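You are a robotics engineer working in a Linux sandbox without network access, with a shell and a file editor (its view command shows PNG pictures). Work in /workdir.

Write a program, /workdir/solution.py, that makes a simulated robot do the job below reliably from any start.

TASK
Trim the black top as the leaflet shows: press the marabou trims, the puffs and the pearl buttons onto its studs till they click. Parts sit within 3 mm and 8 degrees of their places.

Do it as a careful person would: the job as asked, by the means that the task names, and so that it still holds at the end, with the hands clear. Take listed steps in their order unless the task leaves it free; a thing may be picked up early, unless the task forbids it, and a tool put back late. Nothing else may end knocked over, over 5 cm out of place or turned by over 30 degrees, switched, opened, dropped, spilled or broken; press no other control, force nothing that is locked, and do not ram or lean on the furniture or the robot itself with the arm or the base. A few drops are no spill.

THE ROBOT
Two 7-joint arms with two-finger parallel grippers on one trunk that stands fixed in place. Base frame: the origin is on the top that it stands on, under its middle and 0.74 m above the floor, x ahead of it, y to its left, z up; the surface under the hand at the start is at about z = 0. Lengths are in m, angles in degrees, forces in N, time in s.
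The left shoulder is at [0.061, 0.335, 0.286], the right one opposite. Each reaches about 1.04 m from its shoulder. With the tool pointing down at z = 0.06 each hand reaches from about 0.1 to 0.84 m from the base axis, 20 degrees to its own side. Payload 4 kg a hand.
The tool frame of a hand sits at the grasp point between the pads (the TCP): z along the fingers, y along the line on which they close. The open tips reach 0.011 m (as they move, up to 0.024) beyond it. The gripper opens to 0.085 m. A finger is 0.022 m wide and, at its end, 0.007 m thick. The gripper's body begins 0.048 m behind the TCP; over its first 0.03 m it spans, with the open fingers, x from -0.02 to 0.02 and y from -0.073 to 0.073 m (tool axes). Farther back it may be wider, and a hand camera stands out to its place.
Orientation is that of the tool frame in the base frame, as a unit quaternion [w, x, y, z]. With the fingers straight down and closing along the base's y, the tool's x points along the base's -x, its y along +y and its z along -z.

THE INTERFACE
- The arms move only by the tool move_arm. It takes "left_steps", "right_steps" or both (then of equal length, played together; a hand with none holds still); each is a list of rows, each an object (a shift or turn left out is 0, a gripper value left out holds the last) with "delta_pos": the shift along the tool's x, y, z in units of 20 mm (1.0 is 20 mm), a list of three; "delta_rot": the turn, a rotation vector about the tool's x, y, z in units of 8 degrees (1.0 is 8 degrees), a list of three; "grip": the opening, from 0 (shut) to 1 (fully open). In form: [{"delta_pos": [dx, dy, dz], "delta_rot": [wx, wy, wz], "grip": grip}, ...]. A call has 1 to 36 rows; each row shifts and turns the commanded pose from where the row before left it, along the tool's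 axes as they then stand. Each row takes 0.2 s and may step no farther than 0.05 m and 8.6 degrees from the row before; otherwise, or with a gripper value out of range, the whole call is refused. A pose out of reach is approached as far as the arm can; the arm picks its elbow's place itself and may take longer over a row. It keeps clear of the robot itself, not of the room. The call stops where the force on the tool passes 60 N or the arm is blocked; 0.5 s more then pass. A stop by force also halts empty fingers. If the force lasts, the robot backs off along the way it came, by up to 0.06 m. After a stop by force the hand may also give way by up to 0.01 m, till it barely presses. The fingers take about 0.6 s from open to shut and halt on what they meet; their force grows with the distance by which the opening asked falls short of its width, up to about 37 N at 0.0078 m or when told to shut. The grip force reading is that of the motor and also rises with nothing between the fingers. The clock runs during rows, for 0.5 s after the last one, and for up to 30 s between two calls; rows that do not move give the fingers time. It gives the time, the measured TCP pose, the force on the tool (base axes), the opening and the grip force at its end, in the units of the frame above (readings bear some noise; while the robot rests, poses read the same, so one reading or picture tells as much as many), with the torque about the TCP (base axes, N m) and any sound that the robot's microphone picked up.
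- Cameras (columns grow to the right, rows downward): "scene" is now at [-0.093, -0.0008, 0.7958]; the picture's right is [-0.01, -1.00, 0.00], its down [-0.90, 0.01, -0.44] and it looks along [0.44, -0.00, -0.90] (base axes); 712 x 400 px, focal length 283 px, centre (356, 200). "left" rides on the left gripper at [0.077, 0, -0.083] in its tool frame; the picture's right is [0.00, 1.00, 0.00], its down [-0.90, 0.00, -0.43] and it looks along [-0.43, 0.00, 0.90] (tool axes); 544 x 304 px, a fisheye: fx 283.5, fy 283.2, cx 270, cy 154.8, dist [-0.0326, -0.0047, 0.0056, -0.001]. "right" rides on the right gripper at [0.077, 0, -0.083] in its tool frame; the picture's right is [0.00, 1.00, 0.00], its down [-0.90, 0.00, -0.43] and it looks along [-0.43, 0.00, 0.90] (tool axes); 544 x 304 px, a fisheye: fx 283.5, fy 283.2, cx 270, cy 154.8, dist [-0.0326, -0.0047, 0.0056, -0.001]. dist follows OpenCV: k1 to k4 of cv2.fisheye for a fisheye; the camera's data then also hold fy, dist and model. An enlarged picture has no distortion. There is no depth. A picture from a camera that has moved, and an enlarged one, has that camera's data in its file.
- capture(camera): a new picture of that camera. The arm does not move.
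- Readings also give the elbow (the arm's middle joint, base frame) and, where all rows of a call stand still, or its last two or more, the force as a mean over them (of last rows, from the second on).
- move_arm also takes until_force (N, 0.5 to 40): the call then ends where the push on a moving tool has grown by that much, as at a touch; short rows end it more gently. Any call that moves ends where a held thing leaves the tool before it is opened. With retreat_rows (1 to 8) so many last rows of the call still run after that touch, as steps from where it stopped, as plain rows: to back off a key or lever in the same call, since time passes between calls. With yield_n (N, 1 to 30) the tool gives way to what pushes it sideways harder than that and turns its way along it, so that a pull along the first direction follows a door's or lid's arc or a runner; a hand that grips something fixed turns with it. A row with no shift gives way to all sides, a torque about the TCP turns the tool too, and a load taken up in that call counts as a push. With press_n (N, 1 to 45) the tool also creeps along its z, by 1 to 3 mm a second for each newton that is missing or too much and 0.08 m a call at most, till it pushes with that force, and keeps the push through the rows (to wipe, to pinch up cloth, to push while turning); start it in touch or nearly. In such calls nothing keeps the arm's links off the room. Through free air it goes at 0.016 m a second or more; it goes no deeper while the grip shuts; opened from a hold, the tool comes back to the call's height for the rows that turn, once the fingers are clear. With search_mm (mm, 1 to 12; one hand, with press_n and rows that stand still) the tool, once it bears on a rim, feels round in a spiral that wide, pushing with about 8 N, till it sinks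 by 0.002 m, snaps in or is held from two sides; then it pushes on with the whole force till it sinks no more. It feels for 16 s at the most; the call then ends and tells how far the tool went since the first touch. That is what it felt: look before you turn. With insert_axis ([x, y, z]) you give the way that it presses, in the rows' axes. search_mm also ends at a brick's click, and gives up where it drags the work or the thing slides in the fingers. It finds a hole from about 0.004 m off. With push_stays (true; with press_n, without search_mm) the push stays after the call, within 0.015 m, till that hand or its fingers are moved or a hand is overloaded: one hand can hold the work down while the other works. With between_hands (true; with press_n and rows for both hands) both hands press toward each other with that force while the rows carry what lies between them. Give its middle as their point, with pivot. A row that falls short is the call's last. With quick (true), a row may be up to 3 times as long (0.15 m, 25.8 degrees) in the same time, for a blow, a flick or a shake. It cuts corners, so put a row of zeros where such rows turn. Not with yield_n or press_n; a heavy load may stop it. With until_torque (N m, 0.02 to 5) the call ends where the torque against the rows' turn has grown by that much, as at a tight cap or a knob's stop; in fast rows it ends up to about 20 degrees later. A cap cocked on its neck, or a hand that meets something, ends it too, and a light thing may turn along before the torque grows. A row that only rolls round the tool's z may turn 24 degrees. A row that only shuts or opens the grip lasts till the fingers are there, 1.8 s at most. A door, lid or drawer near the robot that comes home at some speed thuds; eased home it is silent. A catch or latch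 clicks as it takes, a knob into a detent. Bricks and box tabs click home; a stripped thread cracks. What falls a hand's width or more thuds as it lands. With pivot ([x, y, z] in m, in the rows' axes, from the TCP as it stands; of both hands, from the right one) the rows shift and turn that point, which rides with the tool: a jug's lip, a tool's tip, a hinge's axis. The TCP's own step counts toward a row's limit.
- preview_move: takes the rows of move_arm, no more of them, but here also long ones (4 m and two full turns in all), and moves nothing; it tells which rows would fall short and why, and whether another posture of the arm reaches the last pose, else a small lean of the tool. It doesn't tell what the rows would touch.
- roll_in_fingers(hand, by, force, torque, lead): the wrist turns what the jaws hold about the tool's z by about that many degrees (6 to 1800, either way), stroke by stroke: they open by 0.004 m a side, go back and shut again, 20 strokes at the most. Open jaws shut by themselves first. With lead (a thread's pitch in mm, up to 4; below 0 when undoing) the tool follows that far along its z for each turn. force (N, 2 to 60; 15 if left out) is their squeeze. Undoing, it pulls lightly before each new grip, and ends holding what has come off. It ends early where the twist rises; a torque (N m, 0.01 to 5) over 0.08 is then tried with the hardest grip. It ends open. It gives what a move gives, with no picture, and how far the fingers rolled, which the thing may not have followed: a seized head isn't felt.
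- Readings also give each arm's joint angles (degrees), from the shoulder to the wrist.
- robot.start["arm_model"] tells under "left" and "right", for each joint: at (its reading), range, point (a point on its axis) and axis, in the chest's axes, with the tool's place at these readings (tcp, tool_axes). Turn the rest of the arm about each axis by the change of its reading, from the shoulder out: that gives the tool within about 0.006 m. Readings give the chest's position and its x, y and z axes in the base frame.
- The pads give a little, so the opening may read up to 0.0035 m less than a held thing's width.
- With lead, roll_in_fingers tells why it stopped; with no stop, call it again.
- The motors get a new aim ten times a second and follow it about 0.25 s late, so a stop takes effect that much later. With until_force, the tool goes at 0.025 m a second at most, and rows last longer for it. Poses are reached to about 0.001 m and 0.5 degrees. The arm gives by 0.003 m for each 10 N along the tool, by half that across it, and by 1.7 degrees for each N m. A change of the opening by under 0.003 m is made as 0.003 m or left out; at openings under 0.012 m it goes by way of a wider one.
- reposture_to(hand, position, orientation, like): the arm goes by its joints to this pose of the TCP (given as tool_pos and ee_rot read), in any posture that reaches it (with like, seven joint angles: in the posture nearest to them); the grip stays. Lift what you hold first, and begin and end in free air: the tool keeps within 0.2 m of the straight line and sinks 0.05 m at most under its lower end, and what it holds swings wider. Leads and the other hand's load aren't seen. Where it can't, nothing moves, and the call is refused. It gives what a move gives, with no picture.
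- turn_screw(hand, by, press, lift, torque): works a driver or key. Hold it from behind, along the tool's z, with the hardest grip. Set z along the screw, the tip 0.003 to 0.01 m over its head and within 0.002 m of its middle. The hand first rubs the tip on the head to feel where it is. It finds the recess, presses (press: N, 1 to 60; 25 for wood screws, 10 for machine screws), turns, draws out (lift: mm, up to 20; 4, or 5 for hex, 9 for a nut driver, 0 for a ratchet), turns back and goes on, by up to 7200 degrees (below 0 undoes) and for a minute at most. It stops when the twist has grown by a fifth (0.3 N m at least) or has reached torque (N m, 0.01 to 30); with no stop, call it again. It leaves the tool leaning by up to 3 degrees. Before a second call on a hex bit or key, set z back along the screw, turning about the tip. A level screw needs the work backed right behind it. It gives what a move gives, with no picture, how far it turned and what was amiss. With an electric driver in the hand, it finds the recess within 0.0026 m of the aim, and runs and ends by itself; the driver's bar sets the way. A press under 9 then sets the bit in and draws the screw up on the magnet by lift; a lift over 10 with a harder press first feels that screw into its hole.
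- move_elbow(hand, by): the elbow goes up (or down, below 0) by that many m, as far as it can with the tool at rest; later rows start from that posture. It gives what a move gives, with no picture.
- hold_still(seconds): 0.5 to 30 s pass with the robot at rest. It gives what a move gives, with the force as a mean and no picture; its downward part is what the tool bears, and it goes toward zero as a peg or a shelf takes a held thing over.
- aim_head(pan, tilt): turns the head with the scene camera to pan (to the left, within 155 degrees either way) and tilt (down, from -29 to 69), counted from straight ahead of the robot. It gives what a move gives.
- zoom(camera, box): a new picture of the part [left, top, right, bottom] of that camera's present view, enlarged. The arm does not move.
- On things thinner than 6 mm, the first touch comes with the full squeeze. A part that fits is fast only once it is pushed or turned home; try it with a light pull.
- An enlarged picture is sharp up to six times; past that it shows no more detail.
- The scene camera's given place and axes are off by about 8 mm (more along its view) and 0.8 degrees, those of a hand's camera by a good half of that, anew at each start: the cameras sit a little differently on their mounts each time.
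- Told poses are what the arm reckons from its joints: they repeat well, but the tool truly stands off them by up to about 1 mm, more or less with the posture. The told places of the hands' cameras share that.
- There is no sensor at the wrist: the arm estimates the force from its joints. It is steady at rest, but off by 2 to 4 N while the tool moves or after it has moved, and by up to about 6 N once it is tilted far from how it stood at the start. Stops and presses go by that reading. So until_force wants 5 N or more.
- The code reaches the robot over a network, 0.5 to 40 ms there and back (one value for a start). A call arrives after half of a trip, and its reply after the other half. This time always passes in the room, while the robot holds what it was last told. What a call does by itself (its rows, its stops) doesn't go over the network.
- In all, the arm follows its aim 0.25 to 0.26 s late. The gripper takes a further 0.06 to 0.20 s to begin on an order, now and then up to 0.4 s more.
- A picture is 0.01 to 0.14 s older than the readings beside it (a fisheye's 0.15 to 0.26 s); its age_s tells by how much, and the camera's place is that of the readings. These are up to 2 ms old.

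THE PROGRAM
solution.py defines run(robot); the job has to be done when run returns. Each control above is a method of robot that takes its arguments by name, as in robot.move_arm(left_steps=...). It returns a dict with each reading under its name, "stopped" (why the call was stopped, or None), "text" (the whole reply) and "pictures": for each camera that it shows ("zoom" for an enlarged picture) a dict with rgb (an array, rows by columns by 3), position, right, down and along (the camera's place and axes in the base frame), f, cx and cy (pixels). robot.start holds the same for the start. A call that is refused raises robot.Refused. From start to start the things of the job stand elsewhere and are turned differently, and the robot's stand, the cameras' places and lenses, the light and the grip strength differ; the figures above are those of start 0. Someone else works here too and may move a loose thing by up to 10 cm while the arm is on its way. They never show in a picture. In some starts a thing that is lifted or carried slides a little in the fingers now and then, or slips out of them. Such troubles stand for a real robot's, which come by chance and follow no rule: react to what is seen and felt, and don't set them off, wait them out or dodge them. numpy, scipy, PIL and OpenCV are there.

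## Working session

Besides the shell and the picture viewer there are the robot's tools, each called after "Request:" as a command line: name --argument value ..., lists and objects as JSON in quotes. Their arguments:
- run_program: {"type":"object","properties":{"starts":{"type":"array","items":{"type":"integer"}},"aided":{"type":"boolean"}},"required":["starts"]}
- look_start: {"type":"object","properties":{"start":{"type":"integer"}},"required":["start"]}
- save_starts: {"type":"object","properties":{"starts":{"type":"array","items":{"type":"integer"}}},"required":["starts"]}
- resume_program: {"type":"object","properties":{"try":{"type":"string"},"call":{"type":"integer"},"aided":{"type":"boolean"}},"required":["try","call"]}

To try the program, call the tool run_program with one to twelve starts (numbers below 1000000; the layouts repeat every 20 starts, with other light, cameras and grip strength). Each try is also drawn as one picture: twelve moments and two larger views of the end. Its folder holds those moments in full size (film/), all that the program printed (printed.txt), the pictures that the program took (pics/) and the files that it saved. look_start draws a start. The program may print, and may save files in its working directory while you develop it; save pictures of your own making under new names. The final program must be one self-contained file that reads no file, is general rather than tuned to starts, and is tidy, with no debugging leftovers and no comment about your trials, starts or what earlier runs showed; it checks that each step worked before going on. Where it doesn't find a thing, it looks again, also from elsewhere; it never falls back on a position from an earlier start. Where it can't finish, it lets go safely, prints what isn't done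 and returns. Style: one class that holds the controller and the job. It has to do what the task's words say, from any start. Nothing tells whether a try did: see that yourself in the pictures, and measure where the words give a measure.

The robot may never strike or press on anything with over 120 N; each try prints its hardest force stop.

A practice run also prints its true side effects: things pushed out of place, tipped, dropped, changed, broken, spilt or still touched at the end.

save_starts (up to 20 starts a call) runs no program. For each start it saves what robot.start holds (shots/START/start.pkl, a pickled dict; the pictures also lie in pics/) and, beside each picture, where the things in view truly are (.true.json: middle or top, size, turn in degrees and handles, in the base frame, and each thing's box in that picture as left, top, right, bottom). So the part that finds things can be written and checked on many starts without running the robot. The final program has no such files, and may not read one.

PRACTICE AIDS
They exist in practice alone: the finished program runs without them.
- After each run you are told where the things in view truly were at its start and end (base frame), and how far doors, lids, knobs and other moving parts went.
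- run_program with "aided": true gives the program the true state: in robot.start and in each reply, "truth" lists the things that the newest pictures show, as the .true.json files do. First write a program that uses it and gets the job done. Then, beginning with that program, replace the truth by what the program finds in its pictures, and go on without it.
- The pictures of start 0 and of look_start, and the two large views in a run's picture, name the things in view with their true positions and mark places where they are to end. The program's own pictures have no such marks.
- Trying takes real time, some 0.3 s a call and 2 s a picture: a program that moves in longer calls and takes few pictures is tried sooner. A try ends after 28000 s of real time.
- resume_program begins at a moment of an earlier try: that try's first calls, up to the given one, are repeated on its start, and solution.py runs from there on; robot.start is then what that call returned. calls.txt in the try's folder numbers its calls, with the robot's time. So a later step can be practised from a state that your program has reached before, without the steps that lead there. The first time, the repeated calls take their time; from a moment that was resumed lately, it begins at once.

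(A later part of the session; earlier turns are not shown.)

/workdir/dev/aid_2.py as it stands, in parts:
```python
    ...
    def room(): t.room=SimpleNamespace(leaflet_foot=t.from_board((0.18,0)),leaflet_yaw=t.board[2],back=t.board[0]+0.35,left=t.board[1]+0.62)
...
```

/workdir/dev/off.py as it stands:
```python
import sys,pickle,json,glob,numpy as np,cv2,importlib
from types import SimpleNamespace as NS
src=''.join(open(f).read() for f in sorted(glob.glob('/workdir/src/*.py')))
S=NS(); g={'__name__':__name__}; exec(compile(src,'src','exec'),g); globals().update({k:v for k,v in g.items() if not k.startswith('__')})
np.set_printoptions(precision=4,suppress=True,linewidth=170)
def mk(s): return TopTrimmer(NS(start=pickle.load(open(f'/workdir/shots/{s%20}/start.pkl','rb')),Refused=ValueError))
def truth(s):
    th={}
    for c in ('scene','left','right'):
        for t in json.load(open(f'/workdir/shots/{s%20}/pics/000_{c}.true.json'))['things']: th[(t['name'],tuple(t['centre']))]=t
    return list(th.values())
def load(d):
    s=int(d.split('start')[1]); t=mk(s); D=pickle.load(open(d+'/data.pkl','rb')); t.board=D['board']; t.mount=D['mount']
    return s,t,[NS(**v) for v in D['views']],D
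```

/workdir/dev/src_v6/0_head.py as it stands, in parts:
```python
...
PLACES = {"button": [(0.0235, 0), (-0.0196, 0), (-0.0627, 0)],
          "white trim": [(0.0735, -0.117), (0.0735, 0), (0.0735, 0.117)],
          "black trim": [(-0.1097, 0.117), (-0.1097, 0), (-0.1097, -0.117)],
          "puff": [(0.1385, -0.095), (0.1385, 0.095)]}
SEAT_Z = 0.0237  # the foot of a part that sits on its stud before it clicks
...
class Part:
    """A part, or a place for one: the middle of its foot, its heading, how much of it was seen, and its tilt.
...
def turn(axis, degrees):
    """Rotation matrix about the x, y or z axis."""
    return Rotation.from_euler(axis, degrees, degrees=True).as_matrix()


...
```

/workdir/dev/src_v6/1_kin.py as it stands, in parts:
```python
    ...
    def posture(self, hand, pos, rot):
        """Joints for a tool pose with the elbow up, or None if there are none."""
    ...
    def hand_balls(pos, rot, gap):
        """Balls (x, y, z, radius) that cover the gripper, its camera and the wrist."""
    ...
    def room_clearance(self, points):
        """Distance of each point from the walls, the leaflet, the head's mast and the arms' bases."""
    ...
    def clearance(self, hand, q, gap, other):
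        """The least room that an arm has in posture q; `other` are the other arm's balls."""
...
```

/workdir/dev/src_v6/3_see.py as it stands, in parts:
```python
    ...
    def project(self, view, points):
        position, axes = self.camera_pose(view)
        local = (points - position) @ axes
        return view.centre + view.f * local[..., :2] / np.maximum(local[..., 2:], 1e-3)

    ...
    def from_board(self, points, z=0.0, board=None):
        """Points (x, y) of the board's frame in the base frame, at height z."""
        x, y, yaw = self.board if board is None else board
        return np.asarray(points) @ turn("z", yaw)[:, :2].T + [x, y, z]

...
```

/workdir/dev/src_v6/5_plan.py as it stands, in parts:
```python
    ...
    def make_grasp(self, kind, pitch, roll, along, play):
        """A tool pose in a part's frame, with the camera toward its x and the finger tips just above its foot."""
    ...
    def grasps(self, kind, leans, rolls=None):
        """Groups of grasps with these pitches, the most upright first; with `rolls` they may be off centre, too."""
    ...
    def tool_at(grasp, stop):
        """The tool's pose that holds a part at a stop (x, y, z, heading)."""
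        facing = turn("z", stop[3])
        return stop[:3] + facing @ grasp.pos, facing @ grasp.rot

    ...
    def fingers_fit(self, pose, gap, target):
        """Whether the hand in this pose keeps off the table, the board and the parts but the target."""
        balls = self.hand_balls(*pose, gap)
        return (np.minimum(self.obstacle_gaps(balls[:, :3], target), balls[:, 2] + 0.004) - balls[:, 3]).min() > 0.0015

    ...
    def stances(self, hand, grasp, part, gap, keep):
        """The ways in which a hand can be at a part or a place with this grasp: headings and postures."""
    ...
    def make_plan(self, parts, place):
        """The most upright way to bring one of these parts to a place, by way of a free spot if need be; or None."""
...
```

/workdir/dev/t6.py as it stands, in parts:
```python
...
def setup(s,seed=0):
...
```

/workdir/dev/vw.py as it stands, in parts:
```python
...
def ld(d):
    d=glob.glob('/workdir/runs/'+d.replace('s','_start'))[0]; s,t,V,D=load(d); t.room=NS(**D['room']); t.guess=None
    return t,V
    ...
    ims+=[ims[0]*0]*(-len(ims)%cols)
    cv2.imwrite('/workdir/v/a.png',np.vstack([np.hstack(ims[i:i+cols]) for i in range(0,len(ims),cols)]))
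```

Request:
run_program --starts '[100,101,102,103,104,105,106,107,108,109,110,111]'

```text
start 100: the program ran to its end; ended at 592 s after 368 calls; force stops 0; side effects: none; picture: runs/037_start100/film.png
truly, at the start (base frame, m): marabou trim middle [0.488, 0.183, 0.01], turned -113.0 degrees; marabou trim middle [0.209, 0.356, 0.01], turned -85.0 degrees; marabou trim middle [0.073, 0.143, 0.01], turned -21.0 degrees; marabou trim middle [0.253, -0.394, 0.01], turned -121.0 degrees; marabou trim middle [0.404, -0.474, 0.01], turned -160.0 degrees; marabou trim middle [0.422, -0.353, 0.01], turned 3.0 degrees; marabou puff middle [0.574, 0.28, 0.014], turned 133.0 degrees; marabou puff middle [0.57, 0.178, 0.014], turned -155.0 degrees; pearl button middle [0.354, -0.411, 0.007], turned 139.0 degrees; pearl button middle [0.492, -0.41, 0.007], turned 142.0 degrees; pearl button middle [0.638, -0.393, 0.007], turned -49.0 degrees; trimming leaflet middle [0.594, -0.1, 0.133], turned -90.0 degrees
truly, at the end (base frame, m): marabou trim middle [0.39, -0.217, 0.032], turned -90.0 degrees; marabou trim middle [0.39, 0.017, 0.032], turned 90.0 degrees; marabou trim middle [0.39, -0.1, 0.032], turned -90.0 degrees; marabou trim middle [0.207, -0.217, 0.032], turned -90.0 degrees; marabou trim middle [0.207, 0.017, 0.032], turned 90.0 degrees; marabou trim middle [0.207, -0.1, 0.032], turned 90.0 degrees; marabou puff middle [0.455, -0.195, 0.037], turned 135.0 degrees; marabou puff middle [0.455, -0.005, 0.037], turned -169.0 degrees; pearl button middle [0.297, -0.1, 0.029], turned 139.0 degrees; pearl button middle [0.34, -0.1, 0.029], turned 142.0 degrees; pearl button middle [0.254, -0.1, 0.029], turned -49.0 degrees
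[  38.7 s] left camera fitted to the studs within 0.11 mm
[  68.0 s] right camera fitted to the studs within 0.09 mm
All parts have clicked onto their studs.

start 101: the program ran to its end; ended at 821 s after 493 calls; force stops 0; side effects: none; picture: runs/037_start101/film.png
truly, at the start (base frame, m): marabou trim middle [0.197, 0.482, 0.01], turned -94.0 degrees; marabou trim middle [0.655, 0.481, 0.01], turned 0.0 degrees; marabou trim middle [0.488, 0.612, 0.01], turned -87.0 degrees; marabou trim middle [0.568, -0.185, 0.01], turned 70.0 degrees; marabou trim middle [0.123, 0.044, 0.01], turned -136.0 degrees; marabou trim middle [0.146, -0.175, 0.01], turned -116.0 degrees; marabou puff middle [0.572, 0.546, 0.014], turned 97.0 degrees; marabou puff middle [0.597, 0.628, 0.014], turned -149.0 degrees; pearl button middle [0.353, -0.134, 0.007], turned 85.0 degrees; pearl button middle [0.499, -0.291, 0.007], turned -173.0 degrees; pearl button middle [0.371, -0.061, 0.007], turned -103.0 degrees; trimming leaflet middle [0.637, 0.229, 0.133], turned -88.0 degrees
truly, at the end (base frame, m): marabou trim middle [0.44, 0.2, 0.032], turned -90.0 degrees; marabou trim middle [0.44, 0.317, 0.032], turned 90.0 degrees; marabou trim middle [0.44, 0.083, 0.032], turned -90.0 degrees; marabou trim middle [0.257, 0.317, 0.032], turned 90.0 degrees; marabou trim middle [0.257, 0.2, 0.032], turned 90.0 degrees; marabou trim middle [0.257, 0.083, 0.032], turned -90.0 degrees; marabou puff middle [0.505, 0.295, 0.037], turned 97.0 degrees; marabou puff middle [0.505, 0.105, 0.037], turned -150.0 degrees; pearl button middle [0.347, 0.2, 0.029], turned 85.0 degrees; pearl button middle [0.39, 0.2, 0.029], turned -159.0 degrees; pearl button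 middle [0.304, 0.2, 0.029], turned -103.0 degrees
[  38.2 s] left camera fitted to the studs within 0.10 mm
[  74.5 s] right camera fitted to the studs within 0.08 mm
[ 419.5 s] the white trim has slipped out of the fingers
[ 444.3 s] the white trim isn't seen where it lay
[ 530.9 s] the white trim has slipped out of the fingers
All parts have clicked onto their studs.

start 102: the program ran to its end; ended at 817 s after 381 calls; force stops 0; side effects: none; picture: runs/037_start102/film.png
truly, at the start (base frame, m): marabou trim middle [0.24, 0.378, 0.01], turned -116.0 degrees; marabou trim middle [0.332, 0.501, 0.01], turned 68.0 degrees; marabou trim middle [0.495, 0.446, 0.01], turned 119.0 degrees; marabou trim middle [0.537, -0.253, 0.01], turned -74.0 degrees; marabou trim middle [0.322, -0.278, 0.01], turned 96.0 degrees; marabou trim middle [0.396, -0.409, 0.01], turned 86.0 degrees; marabou puff middle [0.348, 0.381, 0.014], turned -78.0 degrees; marabou puff middle [0.374, 0.316, 0.014], turned 22.0 degrees; pearl button middle [0.458, -0.221, 0.007], turned 171.0 degrees; pearl button middle [0.269, -0.361, 0.007], turned -156.0 degrees; pearl button middle [0.648, -0.262, 0.007], turned -36.0 degrees; trimming leaflet middle [0.594, 0.05, 0.133], turned -90.0 degrees
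truly, at the end (base frame, m): marabou trim middle [0.39, 0.167, 0.032], turned -90.0 degrees; marabou trim middle [0.39, 0.05, 0.032], turned 90.0 degrees; marabou trim middle [0.39, -0.067, 0.033], turned 89.0 degrees; marabou trim middle [0.207, 0.167, 0.032], turned 90.0 degrees; marabou trim middle [0.207, -0.067, 0.032], turned -90.0 degrees; marabou trim middle [0.207, 0.05, 0.032], turned 90.0 degrees; marabou puff middle [0.455, -0.045, 0.037], turned -88.0 degrees; marabou puff middle [0.455, 0.145, 0.037], turned 22.0 degrees; pearl button middle [0.34, 0.05, 0.029], turned 173.0 degrees; pearl button middle [0.297, 0.05, 0.029], turned -156.0 degrees; pearl button middle [0.651, -0.188, 0.007], turned -32.0 degrees
[  38.4 s] left camera fitted to the studs within 0.13 mm
[  67.7 s] right camera fitted to the studs within 0.11 mm
[ 178.9 s] the fingers aren't round the button
[ 187.4 s] the button can't be reached
[ 214.2 s] the button can't be reached
[ 241.4 s] the button can't be reached
[ 267.8 s] the button can't be reached
[ 293.9 s] the button can't be reached
[ 321.2 s] the button can't be reached
[ 348.8 s] the button can't be reached
[ 376.4 s] the button can't be reached
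[ 404.7 s] the button can't be reached
[ 430.8 s] the button can't be reached
[ 455.7 s] the button can't be reached
Not done: button.

start 103: the program ran to its end; ended at 715 s after 414 calls; force stops 0; side effects: none; picture: runs/037_start103/film.png
truly, at the start (base frame, m): marabou trim middle [0.331, 0.443, 0.01], turned 166.0 degrees; marabou trim middle [0.416, 0.33, 0.01], turned -89.0 degrees; marabou trim middle [0.049, 0.205, 0.01], turned -31.0 degrees; marabou trim middle [0.167, -0.313, 0.01], turned 48.0 degrees; marabou trim middle [0.346, -0.343, 0.01], turned -99.0 degrees; marabou trim middle [0.549, -0.355, 0.01], turned -59.0 degrees; marabou puff middle [0.217, 0.302, 0.014], turned -25.0 degrees; marabou puff middle [0.473, 0.277, 0.014], turned -137.0 degrees; pearl button middle [0.297, -0.358, 0.007], turned -170.0 degrees; pearl button middle [0.451, -0.343, 0.007], turned -84.0 degrees; pearl button middle [0.218, -0.418, 0.007], turned -49.0 degrees; trimming leaflet middle [0.539, 0.004, 0.133], turned -91.0 degrees
truly, at the end (base frame, m): marabou trim middle [0.34, 0.0, 0.032], turned 90.0 degrees; marabou trim middle [0.34, -0.117, 0.032], turned -90.0 degrees; marabou trim middle [0.34, 0.117, 0.032], turned -90.0 degrees; marabou trim middle [0.157, -0.117, 0.032], turned 90.0 degrees; marabou trim middle [0.157, 0.0, 0.032], turned -90.0 degrees; marabou trim middle [0.157, 0.117, 0.032], turned -90.0 degrees; marabou puff middle [0.405, 0.095, 0.037], turned -55.0 degrees; marabou puff middle [0.405, -0.095, 0.037], turned -78.0 degrees; pearl button middle [0.247, 0.0, 0.029], turned -170.0 degrees; pearl button middle [0.29, 0.0, 0.029], turned -84.0 degrees; pearl button middle [0.204,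 0.0, 0.029], turned -20.0 degrees
[  38.9 s] left camera fitted to the studs within 0.13 mm
[  68.4 s] right camera fitted to the studs within 0.15 mm
All parts have clicked onto their studs.

start 104: the program ran to its end; ended at 599 s after 396 calls; force stops 0; side effects: none; picture: runs/037_start104/film.png
truly, at the start (base frame, m): marabou trim middle [0.358, 0.427, 0.01], turned 73.0 degrees; marabou trim middle [0.414, 0.283, 0.01], turned 88.0 degrees; marabou trim middle [0.501, 0.27, 0.01], turned -179.0 degrees; marabou trim middle [0.647, -0.392, 0.01], turned 73.0 degrees; marabou trim middle [0.431, -0.4, 0.01], turned -79.0 degrees; marabou trim middle [0.261, -0.366, 0.01], turned -177.0 degrees; marabou puff middle [0.484, 0.331, 0.014], turned -100.0 degrees; marabou puff middle [0.541, 0.373, 0.014], turned 163.0 degrees; pearl button middle [0.133, -0.191, 0.007], turned 108.0 degrees; pearl button middle [0.166, -0.099, 0.007], turned -31.0 degrees; pearl button middle [0.257, -0.26, 0.007], turned -108.0 degrees; trimming leaflet middle [0.644, 0.0, 0.133], turned -90.0 degrees
truly, at the end (base frame, m): marabou trim middle [0.44, 0.0, 0.032], turned 90.0 degrees; marabou trim middle [0.44, -0.117, 0.032], turned 90.0 degrees; marabou trim middle [0.44, 0.117, 0.032], turned 90.0 degrees; marabou trim middle [0.257, 0.117, 0.032], turned 90.0 degrees; marabou trim middle [0.257, 0.0, 0.032], turned 90.0 degrees; marabou trim middle [0.257, -0.117, 0.032], turned 90.0 degrees; marabou puff middle [0.505, 0.095, 0.037], turned -100.0 degrees; marabou puff middle [0.505, -0.095, 0.037], turned 163.0 degrees; pearl button middle [0.304, 0.0, 0.029], turned 109.0 degrees; pearl button middle [0.39, 0.0, 0.029], turned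 -31.0 degrees; pearl button middle [0.347, 0.0, 0.029], turned -108.0 degrees
[  39.1 s] left camera fitted to the studs within 0.09 mm
[  68.4 s] right camera fitted to the studs within 0.18 mm
[ 136.6 s] the fingers aren't round the button
All parts have clicked onto their studs.

start 105: the program ran to its end; ended at 680 s after 430 calls; force stops 0; side effects: none; picture: runs/037_start105/film.png
truly, at the start (base frame, m): marabou trim middle [0.427, 0.262, 0.01], turned -153.0 degrees; marabou trim middle [0.405, 0.33, 0.01], turned -2.0 degrees; marabou trim middle [0.359, 0.152, 0.01], turned -167.0 degrees; marabou trim middle [0.173, -0.405, 0.01], turned 117.0 degrees; marabou trim middle [0.536, -0.532, 0.01], turned 148.0 degrees; marabou trim middle [0.366, -0.405, 0.01], turned 157.0 degrees; marabou puff middle [0.575, 0.227, 0.014], turned -117.0 degrees; marabou puff middle [0.133, 0.138, 0.014], turned 167.0 degrees; pearl button middle [0.479, -0.358, 0.007], turned -105.0 degrees; pearl button middle [0.534, -0.444, 0.007], turned -26.0 degrees; pearl button middle [0.244, -0.502, 0.007], turned 168.0 degrees; trimming leaflet middle [0.598, -0.102, 0.133], turned -91.0 degrees
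truly, at the end (base frame, m): marabou trim middle [0.39, -0.217, 0.032], turned 90.0 degrees; marabou trim middle [0.39, -0.1, 0.032], turned -90.0 degrees; marabou trim middle [0.39, 0.017, 0.032], turned 90.0 degrees; marabou trim middle [0.207, -0.1, 0.032], turned 90.0 degrees; marabou trim middle [0.207, -0.217, 0.032], turned 90.0 degrees; marabou trim middle [0.207, 0.017, 0.032], turned 90.0 degrees; marabou puff middle [0.455, -0.195, 0.037], turned -119.0 degrees; marabou puff middle [0.455, -0.005, 0.037], turned 167.0 degrees; pearl button middle [0.297, -0.1, 0.029], turned -106.0 degrees; pearl button middle [0.34, -0.1, 0.029], turned -26.0 degrees; pearl button middle [0.254, -0.1, 0.029], turned 168.0 degrees
[  38.0 s] left camera fitted to the studs within 0.11 mm
[  67.4 s] right camera fitted to the studs within 0.10 mm
[ 370.6 s] the black trim has slipped out of the fingers
All parts have clicked onto their studs.

start 106: the program ran to its end; ended at 603 s after 408 calls; force stops 0; side effects: none; picture: runs/037_start106/film.png
truly, at the start (base frame, m): marabou trim middle [0.389, 0.425, 0.01], turned 27.0 degrees; marabou trim middle [0.419, 0.29, 0.01], turned -35.0 degrees; marabou trim middle [0.651, 0.44, 0.01], turned 47.0 degrees; marabou trim middle [0.658, -0.413, 0.01], turned -107.0 degrees; marabou trim middle [0.552, -0.352, 0.01], turned 68.0 degrees; marabou trim middle [0.304, -0.341, 0.01], turned 129.0 degrees; marabou puff middle [0.262, 0.284, 0.014], turned -142.0 degrees; marabou puff middle [0.595, 0.327, 0.014], turned 55.0 degrees; pearl button middle [0.408, -0.325, 0.007], turned 153.0 degrees; pearl button middle [0.47, -0.312, 0.007], turned -173.0 degrees; pearl button middle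 [0.441, -0.478, 0.007], turned -53.0 degrees; trimming leaflet middle [0.637, 0.001, 0.133], turned -89.0 degrees
truly, at the end (base frame, m): marabou trim middle [0.44, 0.117, 0.032], turned 90.0 degrees; marabou trim middle [0.44, 0.0, 0.032], turned -90.0 degrees; marabou trim middle [0.44, -0.117, 0.032], turned 90.0 degrees; marabou trim middle [0.257, -0.117, 0.032], turned -90.0 degrees; marabou trim middle [0.257, 0.117, 0.032], turned 90.0 degrees; marabou trim middle [0.257, 0.0, 0.032], turned 90.0 degrees; marabou puff middle [0.505, 0.095, 0.037], turned -142.0 degrees; marabou puff middle [0.505, -0.095, 0.037], turned 40.0 degrees; pearl button middle [0.304, 0.0, 0.029], turned 153.0 degrees; pearl button middle [0.39, 0.0, 0.029], turned -173.0 degrees; pearl button middle [0.347, 0.0, 0.029], turned -53.0 degrees
[  38.6 s] left camera fitted to the studs within 0.23 mm
[  67.9 s] right camera fitted to the studs within 0.14 mm
[ 443.1 s] the black trim has slipped out of the fingers
All parts have clicked onto their studs.

start 107: the program ran to its end; ended at 622 s after 380 calls; force stops 0; side effects: none; picture: runs/037_start107/film.png
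truly, at the start (base frame, m): marabou trim middle [0.237, 0.399, 0.01], turned -175.0 degrees; marabou trim middle [0.539, 0.43, 0.01], turned 62.0 degrees; marabou trim middle [0.51, 0.303, 0.01], turned -76.0 degrees; marabou trim middle [0.19, -0.423, 0.01], turned 125.0 degrees; marabou trim middle [0.546, -0.342, 0.01], turned 96.0 degrees; marabou trim middle [0.194, -0.306, 0.01], turned -143.0 degrees; marabou puff middle [0.349, 0.347, 0.014], turned 47.0 degrees; marabou puff middle [0.331, 0.273, 0.014], turned -75.0 degrees; pearl button middle [0.303, -0.308, 0.007], turned 137.0 degrees; pearl button middle [0.409, -0.356, 0.007], turned -45.0 degrees; pearl button middle [0.346, -0.304, 0.007], turned -97.0 degrees; trimming leaflet middle [0.541, -0.007, 0.133], turned -91.0 degrees
truly, at the end (base frame, m): marabou trim middle [0.34, 0.117, 0.032], turned 90.0 degrees; marabou trim middle [0.34, -0.117, 0.032], turned 90.0 degrees; marabou trim middle [0.34, 0.0, 0.032], turned -90.0 degrees; marabou trim middle [0.157, -0.117, 0.032], turned -90.0 degrees; marabou trim middle [0.157, 0.0, 0.032], turned 90.0 degrees; marabou trim middle [0.157, 0.117, 0.032], turned 90.0 degrees; marabou puff middle [0.405, -0.095, 0.037], turned 47.0 degrees; marabou puff middle [0.405, 0.095, 0.037], turned -75.0 degrees; pearl button middle [0.204, 0.0, 0.029], turned 137.0 degrees; pearl button middle [0.29, 0.0, 0.029], turned -44.0 degrees; pearl button middle [0.247, 0.0, 0.029], turned -97.0 degrees
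[  39.5 s] left camera fitted to the studs within 0.18 mm
[  69.1 s] right camera fitted to the studs within 0.14 mm
All parts have clicked onto their studs.

start 108: the program ran to its end; ended at 537 s after 363 calls; force stops 0; side effects: none; picture: runs/037_start108/film.png
truly, at the start (base frame, m): marabou trim middle [0.408, 0.402, 0.01], turned 174.0 degrees; marabou trim middle [0.289, 0.265, 0.01], turned -81.0 degrees; marabou trim middle [0.417, 0.305, 0.01], turned -80.0 degrees; marabou trim middle [0.236, -0.439, 0.01], turned -167.0 degrees; marabou trim middle [0.233, -0.349, 0.01], turned -180.0 degrees; marabou trim middle [0.578, -0.485, 0.01], turned -144.0 degrees; marabou puff middle [0.489, 0.201, 0.014], turned -90.0 degrees; marabou puff middle [0.571, 0.269, 0.014], turned -126.0 degrees; pearl button middle [0.447, -0.294, 0.007], turned 27.0 degrees; pearl button middle [0.491, -0.343, 0.007], turned 165.0 degrees; pearl button middle [0.406, -0.448, 0.007], turned 178.0 degrees; trimming leaflet middle [0.636, -0.037, 0.133], turned -90.0 degrees
truly, at the end (base frame, m): marabou trim middle [0.44, -0.167, 0.032], turned 90.0 degrees; marabou trim middle [0.44, 0.067, 0.032], turned 90.0 degrees; marabou trim middle [0.44, -0.05, 0.032], turned -90.0 degrees; marabou trim middle [0.257, -0.167, 0.032], turned -90.0 degrees; marabou trim middle [0.257, -0.05, 0.032], turned 90.0 degrees; marabou trim middle [0.257, 0.067, 0.032], turned -90.0 degrees; marabou puff middle [0.505, 0.045, 0.037], turned -75.0 degrees; marabou puff middle [0.505, -0.145, 0.037], turned -154.0 degrees; pearl button middle [0.304, -0.05, 0.029], turned 26.0 degrees; pearl button middle [0.347, -0.05, 0.029], turned 165.0 degrees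; pearl button middle [0.39, -0.05, 0.029], turned 178.0 degrees
[  38.7 s] left camera fitted to the studs within 0.12 mm
[  68.0 s] right camera fitted to the studs within 0.12 mm
All parts have clicked onto their studs.

start 109: the program ran to its end; ended at 599 s after 396 calls; force stops 0; side effects: none; picture: runs/037_start109/film.png
truly, at the start (base frame, m): marabou trim middle [0.533, 0.338, 0.01], turned -84.0 degrees; marabou trim middle [0.178, 0.391, 0.01], turned -94.0 degrees; marabou trim middle [0.166, 0.18, 0.01], turned 57.0 degrees; marabou trim middle [0.371, -0.335, 0.01], turned 107.0 degrees; marabou trim middle [0.557, -0.495, 0.01], turned -79.0 degrees; marabou trim middle [0.586, -0.318, 0.01], turned -160.0 degrees; marabou puff middle [0.429, 0.445, 0.014], turned 170.0 degrees; marabou puff middle [0.347, 0.297, 0.014], turned 6.0 degrees; pearl button middle [0.493, -0.321, 0.007], turned -126.0 degrees; pearl button middle [0.523, -0.39, 0.007], turned 59.0 degrees; pearl button middle [0.455, -0.453, 0.007], turned -66.0 degrees; trimming leaflet middle [0.644, 0.0, 0.133], turned -90.0 degrees
truly, at the end (base frame, m): marabou trim middle [0.44, -0.117, 0.032], turned -90.0 degrees; marabou trim middle [0.44, 0.117, 0.032], turned -90.0 degrees; marabou trim middle [0.44, 0.0, 0.032], turned 90.0 degrees; marabou trim middle [0.257, -0.117, 0.032], turned -90.0 degrees; marabou trim middle [0.257, 0.0, 0.032], turned 90.0 degrees; marabou trim middle [0.257, 0.117, 0.032], turned -90.0 degrees; marabou puff middle [0.505, -0.095, 0.037], turned 170.0 degrees; marabou puff middle [0.505, 0.095, 0.037], turned 6.0 degrees; pearl button middle [0.39, 0.0, 0.029], turned -127.0 degrees; pearl button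 middle [0.304, 0.0, 0.029], turned 66.0 degrees; pearl button middle [0.347, 0.0, 0.029], turned -67.0 degrees
[  39.1 s] left camera fitted to the studs within 0.14 mm
[  68.4 s] right camera fitted to the studs within 0.13 mm
[  92.4 s] the fingers aren't round the button
[ 310.6 s] the fingers aren't round the white trim
All parts have clicked onto their studs.

start 110: the program ran to its end; ended at 583 s after 382 calls; force stops 0; side effects: none; picture: runs/037_start110/film.png
truly, at the start (base frame, m): marabou trim middle [0.227, 0.295, 0.01], turned 93.0 degrees; marabou trim middle [0.45, 0.479, 0.01], turned 73.0 degrees; marabou trim middle [0.491, 0.338, 0.01], turned 27.0 degrees; marabou trim middle [0.591, -0.268, 0.01], turned -31.0 degrees; marabou trim middle [0.427, -0.282, 0.01], turned -13.0 degrees; marabou trim middle [0.437, -0.467, 0.01], turned 40.0 degrees; marabou puff middle [0.293, 0.314, 0.014], turned -91.0 degrees; marabou puff middle [0.567, 0.432, 0.014], turned -20.0 degrees; pearl button middle [0.229, -0.296, 0.007], turned -90.0 degrees; pearl button middle [0.266, -0.38, 0.007], turned 51.0 degrees; pearl button middle [0.653, -0.362, 0.007], turned -22.0 degrees; trimming leaflet middle [0.644, 0.0, 0.133], turned -90.0 degrees
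truly, at the end (base frame, m): marabou trim middle [0.44, 0.117, 0.032], turned -90.0 degrees; marabou trim middle [0.44, 0.0, 0.032], turned 90.0 degrees; marabou trim middle [0.44, -0.117, 0.032], turned -90.0 degrees; marabou trim middle [0.257, -0.117, 0.032], turned 90.0 degrees; marabou trim middle [0.257, 0.0, 0.032], turned 90.0 degrees; marabou trim middle [0.257, 0.117, 0.032], turned 90.0 degrees; marabou puff middle [0.505, 0.095, 0.037], turned -91.0 degrees; marabou puff middle [0.505, -0.095, 0.037], turned -21.0 degrees; pearl button middle [0.347, 0.0, 0.029], turned -89.0 degrees; pearl button middle [0.304, 0.0, 0.029], turned 52.0 degrees; pearl button middle [0.39, 0.0, 0.029], turned -22.0 degrees
[  39.4 s] left camera fitted to the studs within 0.12 mm
[  68.7 s] right camera fitted to the studs within 0.12 mm
All parts have clicked onto their studs.

start 111: the program ran to its end; ended at 836 s after 520 calls; force stops 0; side effects: none; picture: runs/037_start111/film.png
truly, at the start (base frame, m): marabou trim middle [0.202, 0.428, 0.01], turned 2.0 degrees; marabou trim middle [0.405, 0.44, 0.01], turned 45.0 degrees; marabou trim middle [0.41, 0.301, 0.01], turned -157.0 degrees; marabou trim middle [0.416, -0.403, 0.01], turned 66.0 degrees; marabou trim middle [0.291, -0.337, 0.01], turned -88.0 degrees; marabou trim middle [0.627, -0.249, 0.01], turned 169.0 degrees; marabou puff middle [0.292, 0.247, 0.014], turned -57.0 degrees; marabou puff middle [0.155, 0.266, 0.014], turned 31.0 degrees; pearl button middle [0.572, -0.355, 0.007], turned 118.0 degrees; pearl button middle [0.511, -0.279, 0.007], turned 101.0 degrees; pearl button middle [0.595, -0.298, 0.007], turned -117.0 degrees; trimming leaflet middle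 [0.639, 0.0, 0.133], turned -91.0 degrees
truly, at the end (base frame, m): marabou trim middle [0.44, 0.117, 0.032], turned -90.0 degrees; marabou trim middle [0.44, -0.117, 0.032], turned 90.0 degrees; marabou trim middle [0.44, 0.0, 0.032], turned 90.0 degrees; marabou trim middle [0.257, 0.0, 0.032], turned -90.0 degrees; marabou trim middle [0.257, 0.117, 0.032], turned -90.0 degrees; marabou trim middle [0.257, -0.117, 0.032], turned 90.0 degrees; marabou puff middle [0.505, -0.095, 0.037], turned -57.0 degrees; marabou puff middle [0.505, 0.095, 0.037], turned 0.0 degrees; pearl button middle [0.347, 0.0, 0.029], turned 118.0 degrees; pearl button middle [0.304, 0.0, 0.029], turned 101.0 degrees; pearl button middle [0.39, 0.0, 0.029], turned -116.0 degrees
[  38.7 s] left camera fitted to the studs within 0.13 mm
[  68.2 s] right camera fitted to the studs within 0.14 mm
[ 216.7 s] the fingers aren't round the white trim
[ 427.4 s] the black trim has slipped out of the fingers
[ 517.3 s] the black trim has slipped out of the fingers
All parts have clicked onto their studs.
```

```bash
cd /workdir; ls runs/037_start102/pics | sed -n 30,50p; cd dev; cat > t38.py <<'E'
from t6 import *
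t=setup(2); t.parts=[p for p in t.parts if p.kind!='button']
p=Part('button',np.array([.651,-.188,0])); t.parts.append(p)
for lean in (25,35,45):
  for gs in t.grasps('button',[lean],(0,)):
    for g in gs:
      for h in ('right',):
        best=[]
        for yaw in range(0,360,15):
            pos,rot=t.tool_at(g,np.r_[p.pos,yaw]); q=t.posture(h,pos,rot)
            if q is not None: best.append((round(t.clearance(h,q,g.gap,t.resting['left']),3),yaw,t.fingers_fit((pos,rot),g.gap,p)))
        print(lean,g.gap,g.pos[0]>0,sorted(best)[-2:],len(t.stances(h,g,p,g.gap,.005)))
place=Part('button',t.from_board(PLACES['button'][2],SEAT_Z),90.); t.places.append(place)
t0=time.time(); P=t.make_plan([p],place); print(P and (P.hand,P.grasp.pos,P.keep),time.time()-t0)
E
python3 t38.py
```

```text
039_zoom.png
041_zoom.json
041_zoom.png
042_zoom.json
042_zoom.png
043_zoom.json
043_zoom.png
048_zoom.json
048_zoom.png
053_zoom.json
053_zoom.png
056_zoom.json
056_zoom.png
060_zoom.json
060_zoom.png
074_zoom.json
074_zoom.png
075_zoom.json
075_zoom.png
076_zoom.json
076_zoom.png
25 0.036000000000000004 False [(np.float64(-0.024), 30, np.True_), (np.float64(-0.021), 45, np.True_)] 0
25 0.036000000000000004 True [(np.float64(-0.012), 225, np.True_), (np.float64(-0.009), 240, np.True_)] 0
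25 0.028 False [(np.float64(-0.024), 30, np.True_), (np.float64(-0.021), 45, np.True_)] 0
25 0.028 True [(np.float64(-0.011), 225, np.True_), (np.float64(-0.009), 240, np.True_)] 0
35 0.036000000000000004 False [(np.float64(-0.006), 45, np.True_), (np.float64(-0.004), 60, np.True_)] 0
35 0.036000000000000004 True [(np.float64(-0.006), 225, np.True_), (np.float64(-0.004), 240, np.True_)] 0
35 0.028 False [(np.float64(-0.004), 45, np.True_), (np.float64(-0.004), 60, np.True_)] 0
35 0.028 True [(np.float64(-0.003), 225, np.True_), (np.float64(-0.003), 240, np.True_)] 0
45 0.036000000000000004 True [(np.float64(-0.001), 225, np.False_), (np.float64(0.002), 240, np.True_)] 0
45 0.036000000000000004 False [(np.float64(-0.001), 45, np.True_), (np.float64(0.002), 60, np.True_)] 0
45 0.028 True [(np.float64(0.002), 225, np.False_), (np.float64(0.003), 240, np.True_)] 0
45 0.028 False [(np.float64(0.002), 45, np.True_), (np.float64(0.003), 60, np.True_)] 0
None 19.82739543914795
```

View /workdir/runs/037_start102/film.png

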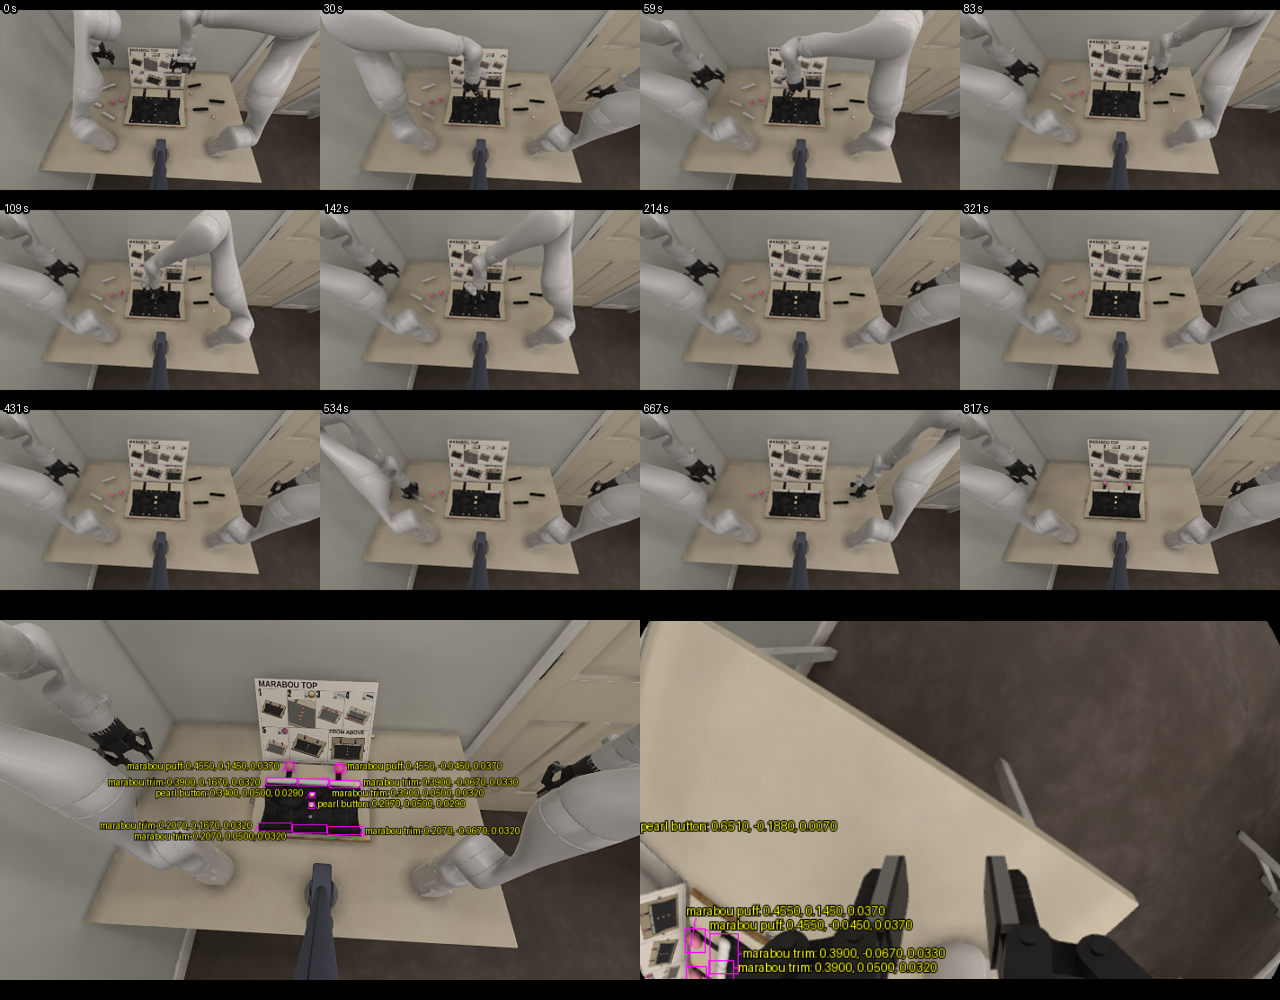

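```bash
cd /workdir/dev; cat > t39.py <<'E'
from vw import *
ims=[]
for d in sorted(glob.glob('/workdir/runs/03[056]_start*'))+sorted(glob.glob('/workdir/runs/029_start*')):
    name=d.split('/')[-1].replace('_start','s'); t,V=ld(name); x,y,yaw=t.room.leaflet
    for i,v in enumerate(V):
        if v.camera=='scene': continue
        side=np.sign(v.position[1]-y); P=np.array([[.03,side*.21,.03],[-.03,side*.21,.02],[.07,side*.21,.0]])@turn('z',yaw).T+[x,y,0]
        px=t.project(v,P)
        if (px>30).all() and (px[:,0]<v.rgb.shape[1]-30).all() and (px[:,1]<v.rgb.shape[0]*.75).all() and abs(v.position[1]-y)>.27 and np.linalg.norm(v.position-P[0])<.4:
            im=v.rgb[...,::-1].copy()
            for yy,c in ((.21,(0,0,255)),):
                Q=np.array([[-.0965,side*yy,0],[.055,side*yy,.265],[.0965,side*yy,0]])@turn('z',yaw).T+[x,y,0]
                Q=np.vstack([np.linspace(Q[k],Q[(k+1)%3],30) for k in range(3)]); Q=Q[(Q-v.position)@v.axes[:,2]>.03]
                for p in t.project(v,Q): cv2.circle(im,tuple(np.clip(p,-9999,9999).astype(int).tolist()),1,c,-1)
            o=np.zeros((544,544,3),'u1'); o[:im.shape[0],:im.shape[1]]=im[:544,:544]; cv2.putText(o,f'{name}:{i}',(3,12),0,.4,(0,0,255)); ims.append(o); break
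    if len(ims)==6: break
ims+=[ims[0]*0]*(-len(ims)%3)
cv2.imwrite('/workdir/v/a.png',np.vstack([np.hstack(ims[i:i+3]) for i in range(0,len(ims),3)]))
E
python3 t39.py; cat > t40.py <<'E'
from t6 import *
t=setup(2); t.parts=[]
for kind in ('button','puff'):
  for leans,step in (((17,25,35,45),15),((17,25,35,45),5),((17,25,35,45,55),5),((17,25,35,45,55,62),5)):
    print(kind,leans,step)
    for dx in (.015,.02,.03,.04,.05,.06,.08,.11):
        row=[]
        for dy in (.015,.02,.025,.03,.04,.05,.06):
            p=np.array([t.room.back-dx,-.16-dy,0]); best=-1
            for lean in leans:
              for s in (1,-1):
                g=t.make_grasp(kind,s*lean,0,0,.008)
                for yaw in range(0,360,step):
                    pos,rot=t.tool_at(g,np.r_[p,yaw]); b=t.hand_balls(pos,rot,g.gap)
                    if (b[:,2]+.004-b[:,3]).min()>.0015: best=max(best,(t.room_clearance(b[:,:3])-b[:,3]).min())
            row.append(round(best*1000))
        print('  ',dx,row)
E
python3 t40.py
```

```text
button (17, 25, 35, 45) 15
   0.015 [-11, -11, -11, -10, -5, -5, -2]
   0.02 [-11, -6, -6, -6, 0, 0, 3]
   0.03 [-10, -6, -1, 4, 4, 10, 10]
   0.04 [-5, 0, 0, 4, 14, 14, 20]
   0.05 [-5, 0, 5, 10, 14, 24, 24]
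   0.06 [-2, 3, 5, 10, 20, 24, 34]
   0.08 [3, 8, 12, 13, 23, 30, 40]
   0.11 [3, 8, 13, 18, 28, 38, 43]
button (17, 25, 35, 45) 5
   0.015 [-11, -10, -8, -6, -5, -3, 0]
   0.02 [-10, -6, -5, -3, 0, 1, 3]
   0.03 [-6, -3, 0, 4, 7, 10, 11]
   0.04 [-5, 0, 4, 7, 14, 17, 20]
   0.05 [-3, 1, 5, 10, 17, 24, 27]
   0.06 [0, 3, 7, 11, 20, 27, 34]
   0.08 [3, 8, 12, 15, 23, 31, 40]
   0.11 [3, 8, 13, 18, 28, 38, 45]
button (17, 25, 35, 45, 55) 5
   0.015 [-7, -6, -5, -5, -3, -2, 1]
   0.02 [-6, -2, -1, 0, 1, 2, 5]
   0.03 [-5, 0, 4, 8, 10, 11, 12]
   0.04 [-3, 1, 5, 10, 18, 20, 21]
   0.05 [-2, 2, 7, 11, 20, 28, 30]
   0.06 [1, 5, 8, 12, 21, 30, 38]
   0.08 [4, 9, 13, 16, 25, 32, 41]
   0.11 [4, 9, 14, 19, 29, 39, 46]
button (17, 25, 35, 45, 55, 62) 5
   0.015 [-6, -5, -4, -3, -2, 0, 2]
   0.02 [-5, -1, 0, 1, 2, 4, 6]
   0.03 [-3, 1, 5, 9, 11, 12, 14]
   0.04 [-2, 2, 7, 11, 19, 21, 22]
   0.05 [0, 4, 8, 12, 21, 29, 31]
   0.06 [2, 6, 10, 14, 22, 31, 39]
   0.08 [5, 10, 14, 17, 26, 34, 42]
   0.11 [5, 10, 15, 20, 30, 40, 47]
puff (17, 25, 35, 45) 15
   0.015 [-16, -16, -16, -13, -9, -7, -4]
   0.02 [-16, -11, -11, -11, -4, -4, 1]
   0.03 [-13, -11, -6, -1, -1, 6, 6]
   0.04 [-9, -4, -3, -1, 9, 9, 16]
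   0.05 [-7, -4, 1, 6, 9, 19, 19]
   0.06 [-4, 1, 3, 6, 16, 19, 29]
   0.08 [3, 8, 10, 11, 21, 26, 36]
   0.11 [3, 8, 13, 18, 28, 38, 41]
puff (17, 25, 35, 45) 5
   0.015 [-16, -15, -12, -10, -7, -6, -2]
   0.02 [-15, -11, -10, -7, -4, -2, 1]
   0.03 [-10, -7, -5, -1, 3, 6, 8]
   0.04 [-7, -4, 0, 3, 9, 13, 16]
   0.05 [-6, -2, 3, 6, 13, 19, 23]
   0.06 [-2, 1, 4, 8, 16, 23, 29]
   0.08 [3, 8, 10, 14, 21, 28, 36]
   0.11 [3, 8, 13, 18, 28, 38, 44]
puff (17, 25, 35, 45, 55) 5
   0.015 [-12, -11, -10, -9, -6, -4, 0]
   0.02 [-11, -7, -6, -5, -2, 1, 3]
   0.03 [-9, -5, -1, 3, 5, 8, 11]
   0.04 [-6, -2, 1, 5, 13, 15, 18]
   0.05 [-4, 1, 4, 8, 15, 23, 25]
   0.06 [0, 3, 6, 11, 18, 25, 33]
   0.08 [4, 9, 12, 15, 23, 31, 38]
   0.11 [4, 9, 14, 19, 29, 39, 45]
puff (17, 25, 35, 45, 55, 62) 5
   0.015 [-11, -9, -8, -8, -5, -3, 1]
   0.02 [-9, -6, -4, -3, -1, 2, 4]
   0.03 [-8, -3, 1, 4, 7, 9, 12]
   0.04 [-5, -1, 2, 7, 14, 17, 19]
   0.05 [-3, 2, 5, 9, 17, 24, 27]
   0.06 [1, 4, 7, 12, 19, 27, 34]
   0.08 [5, 10, 13, 16, 24, 32, 39]
   0.11 [5, 10, 15, 20, 30, 40, 46]
```

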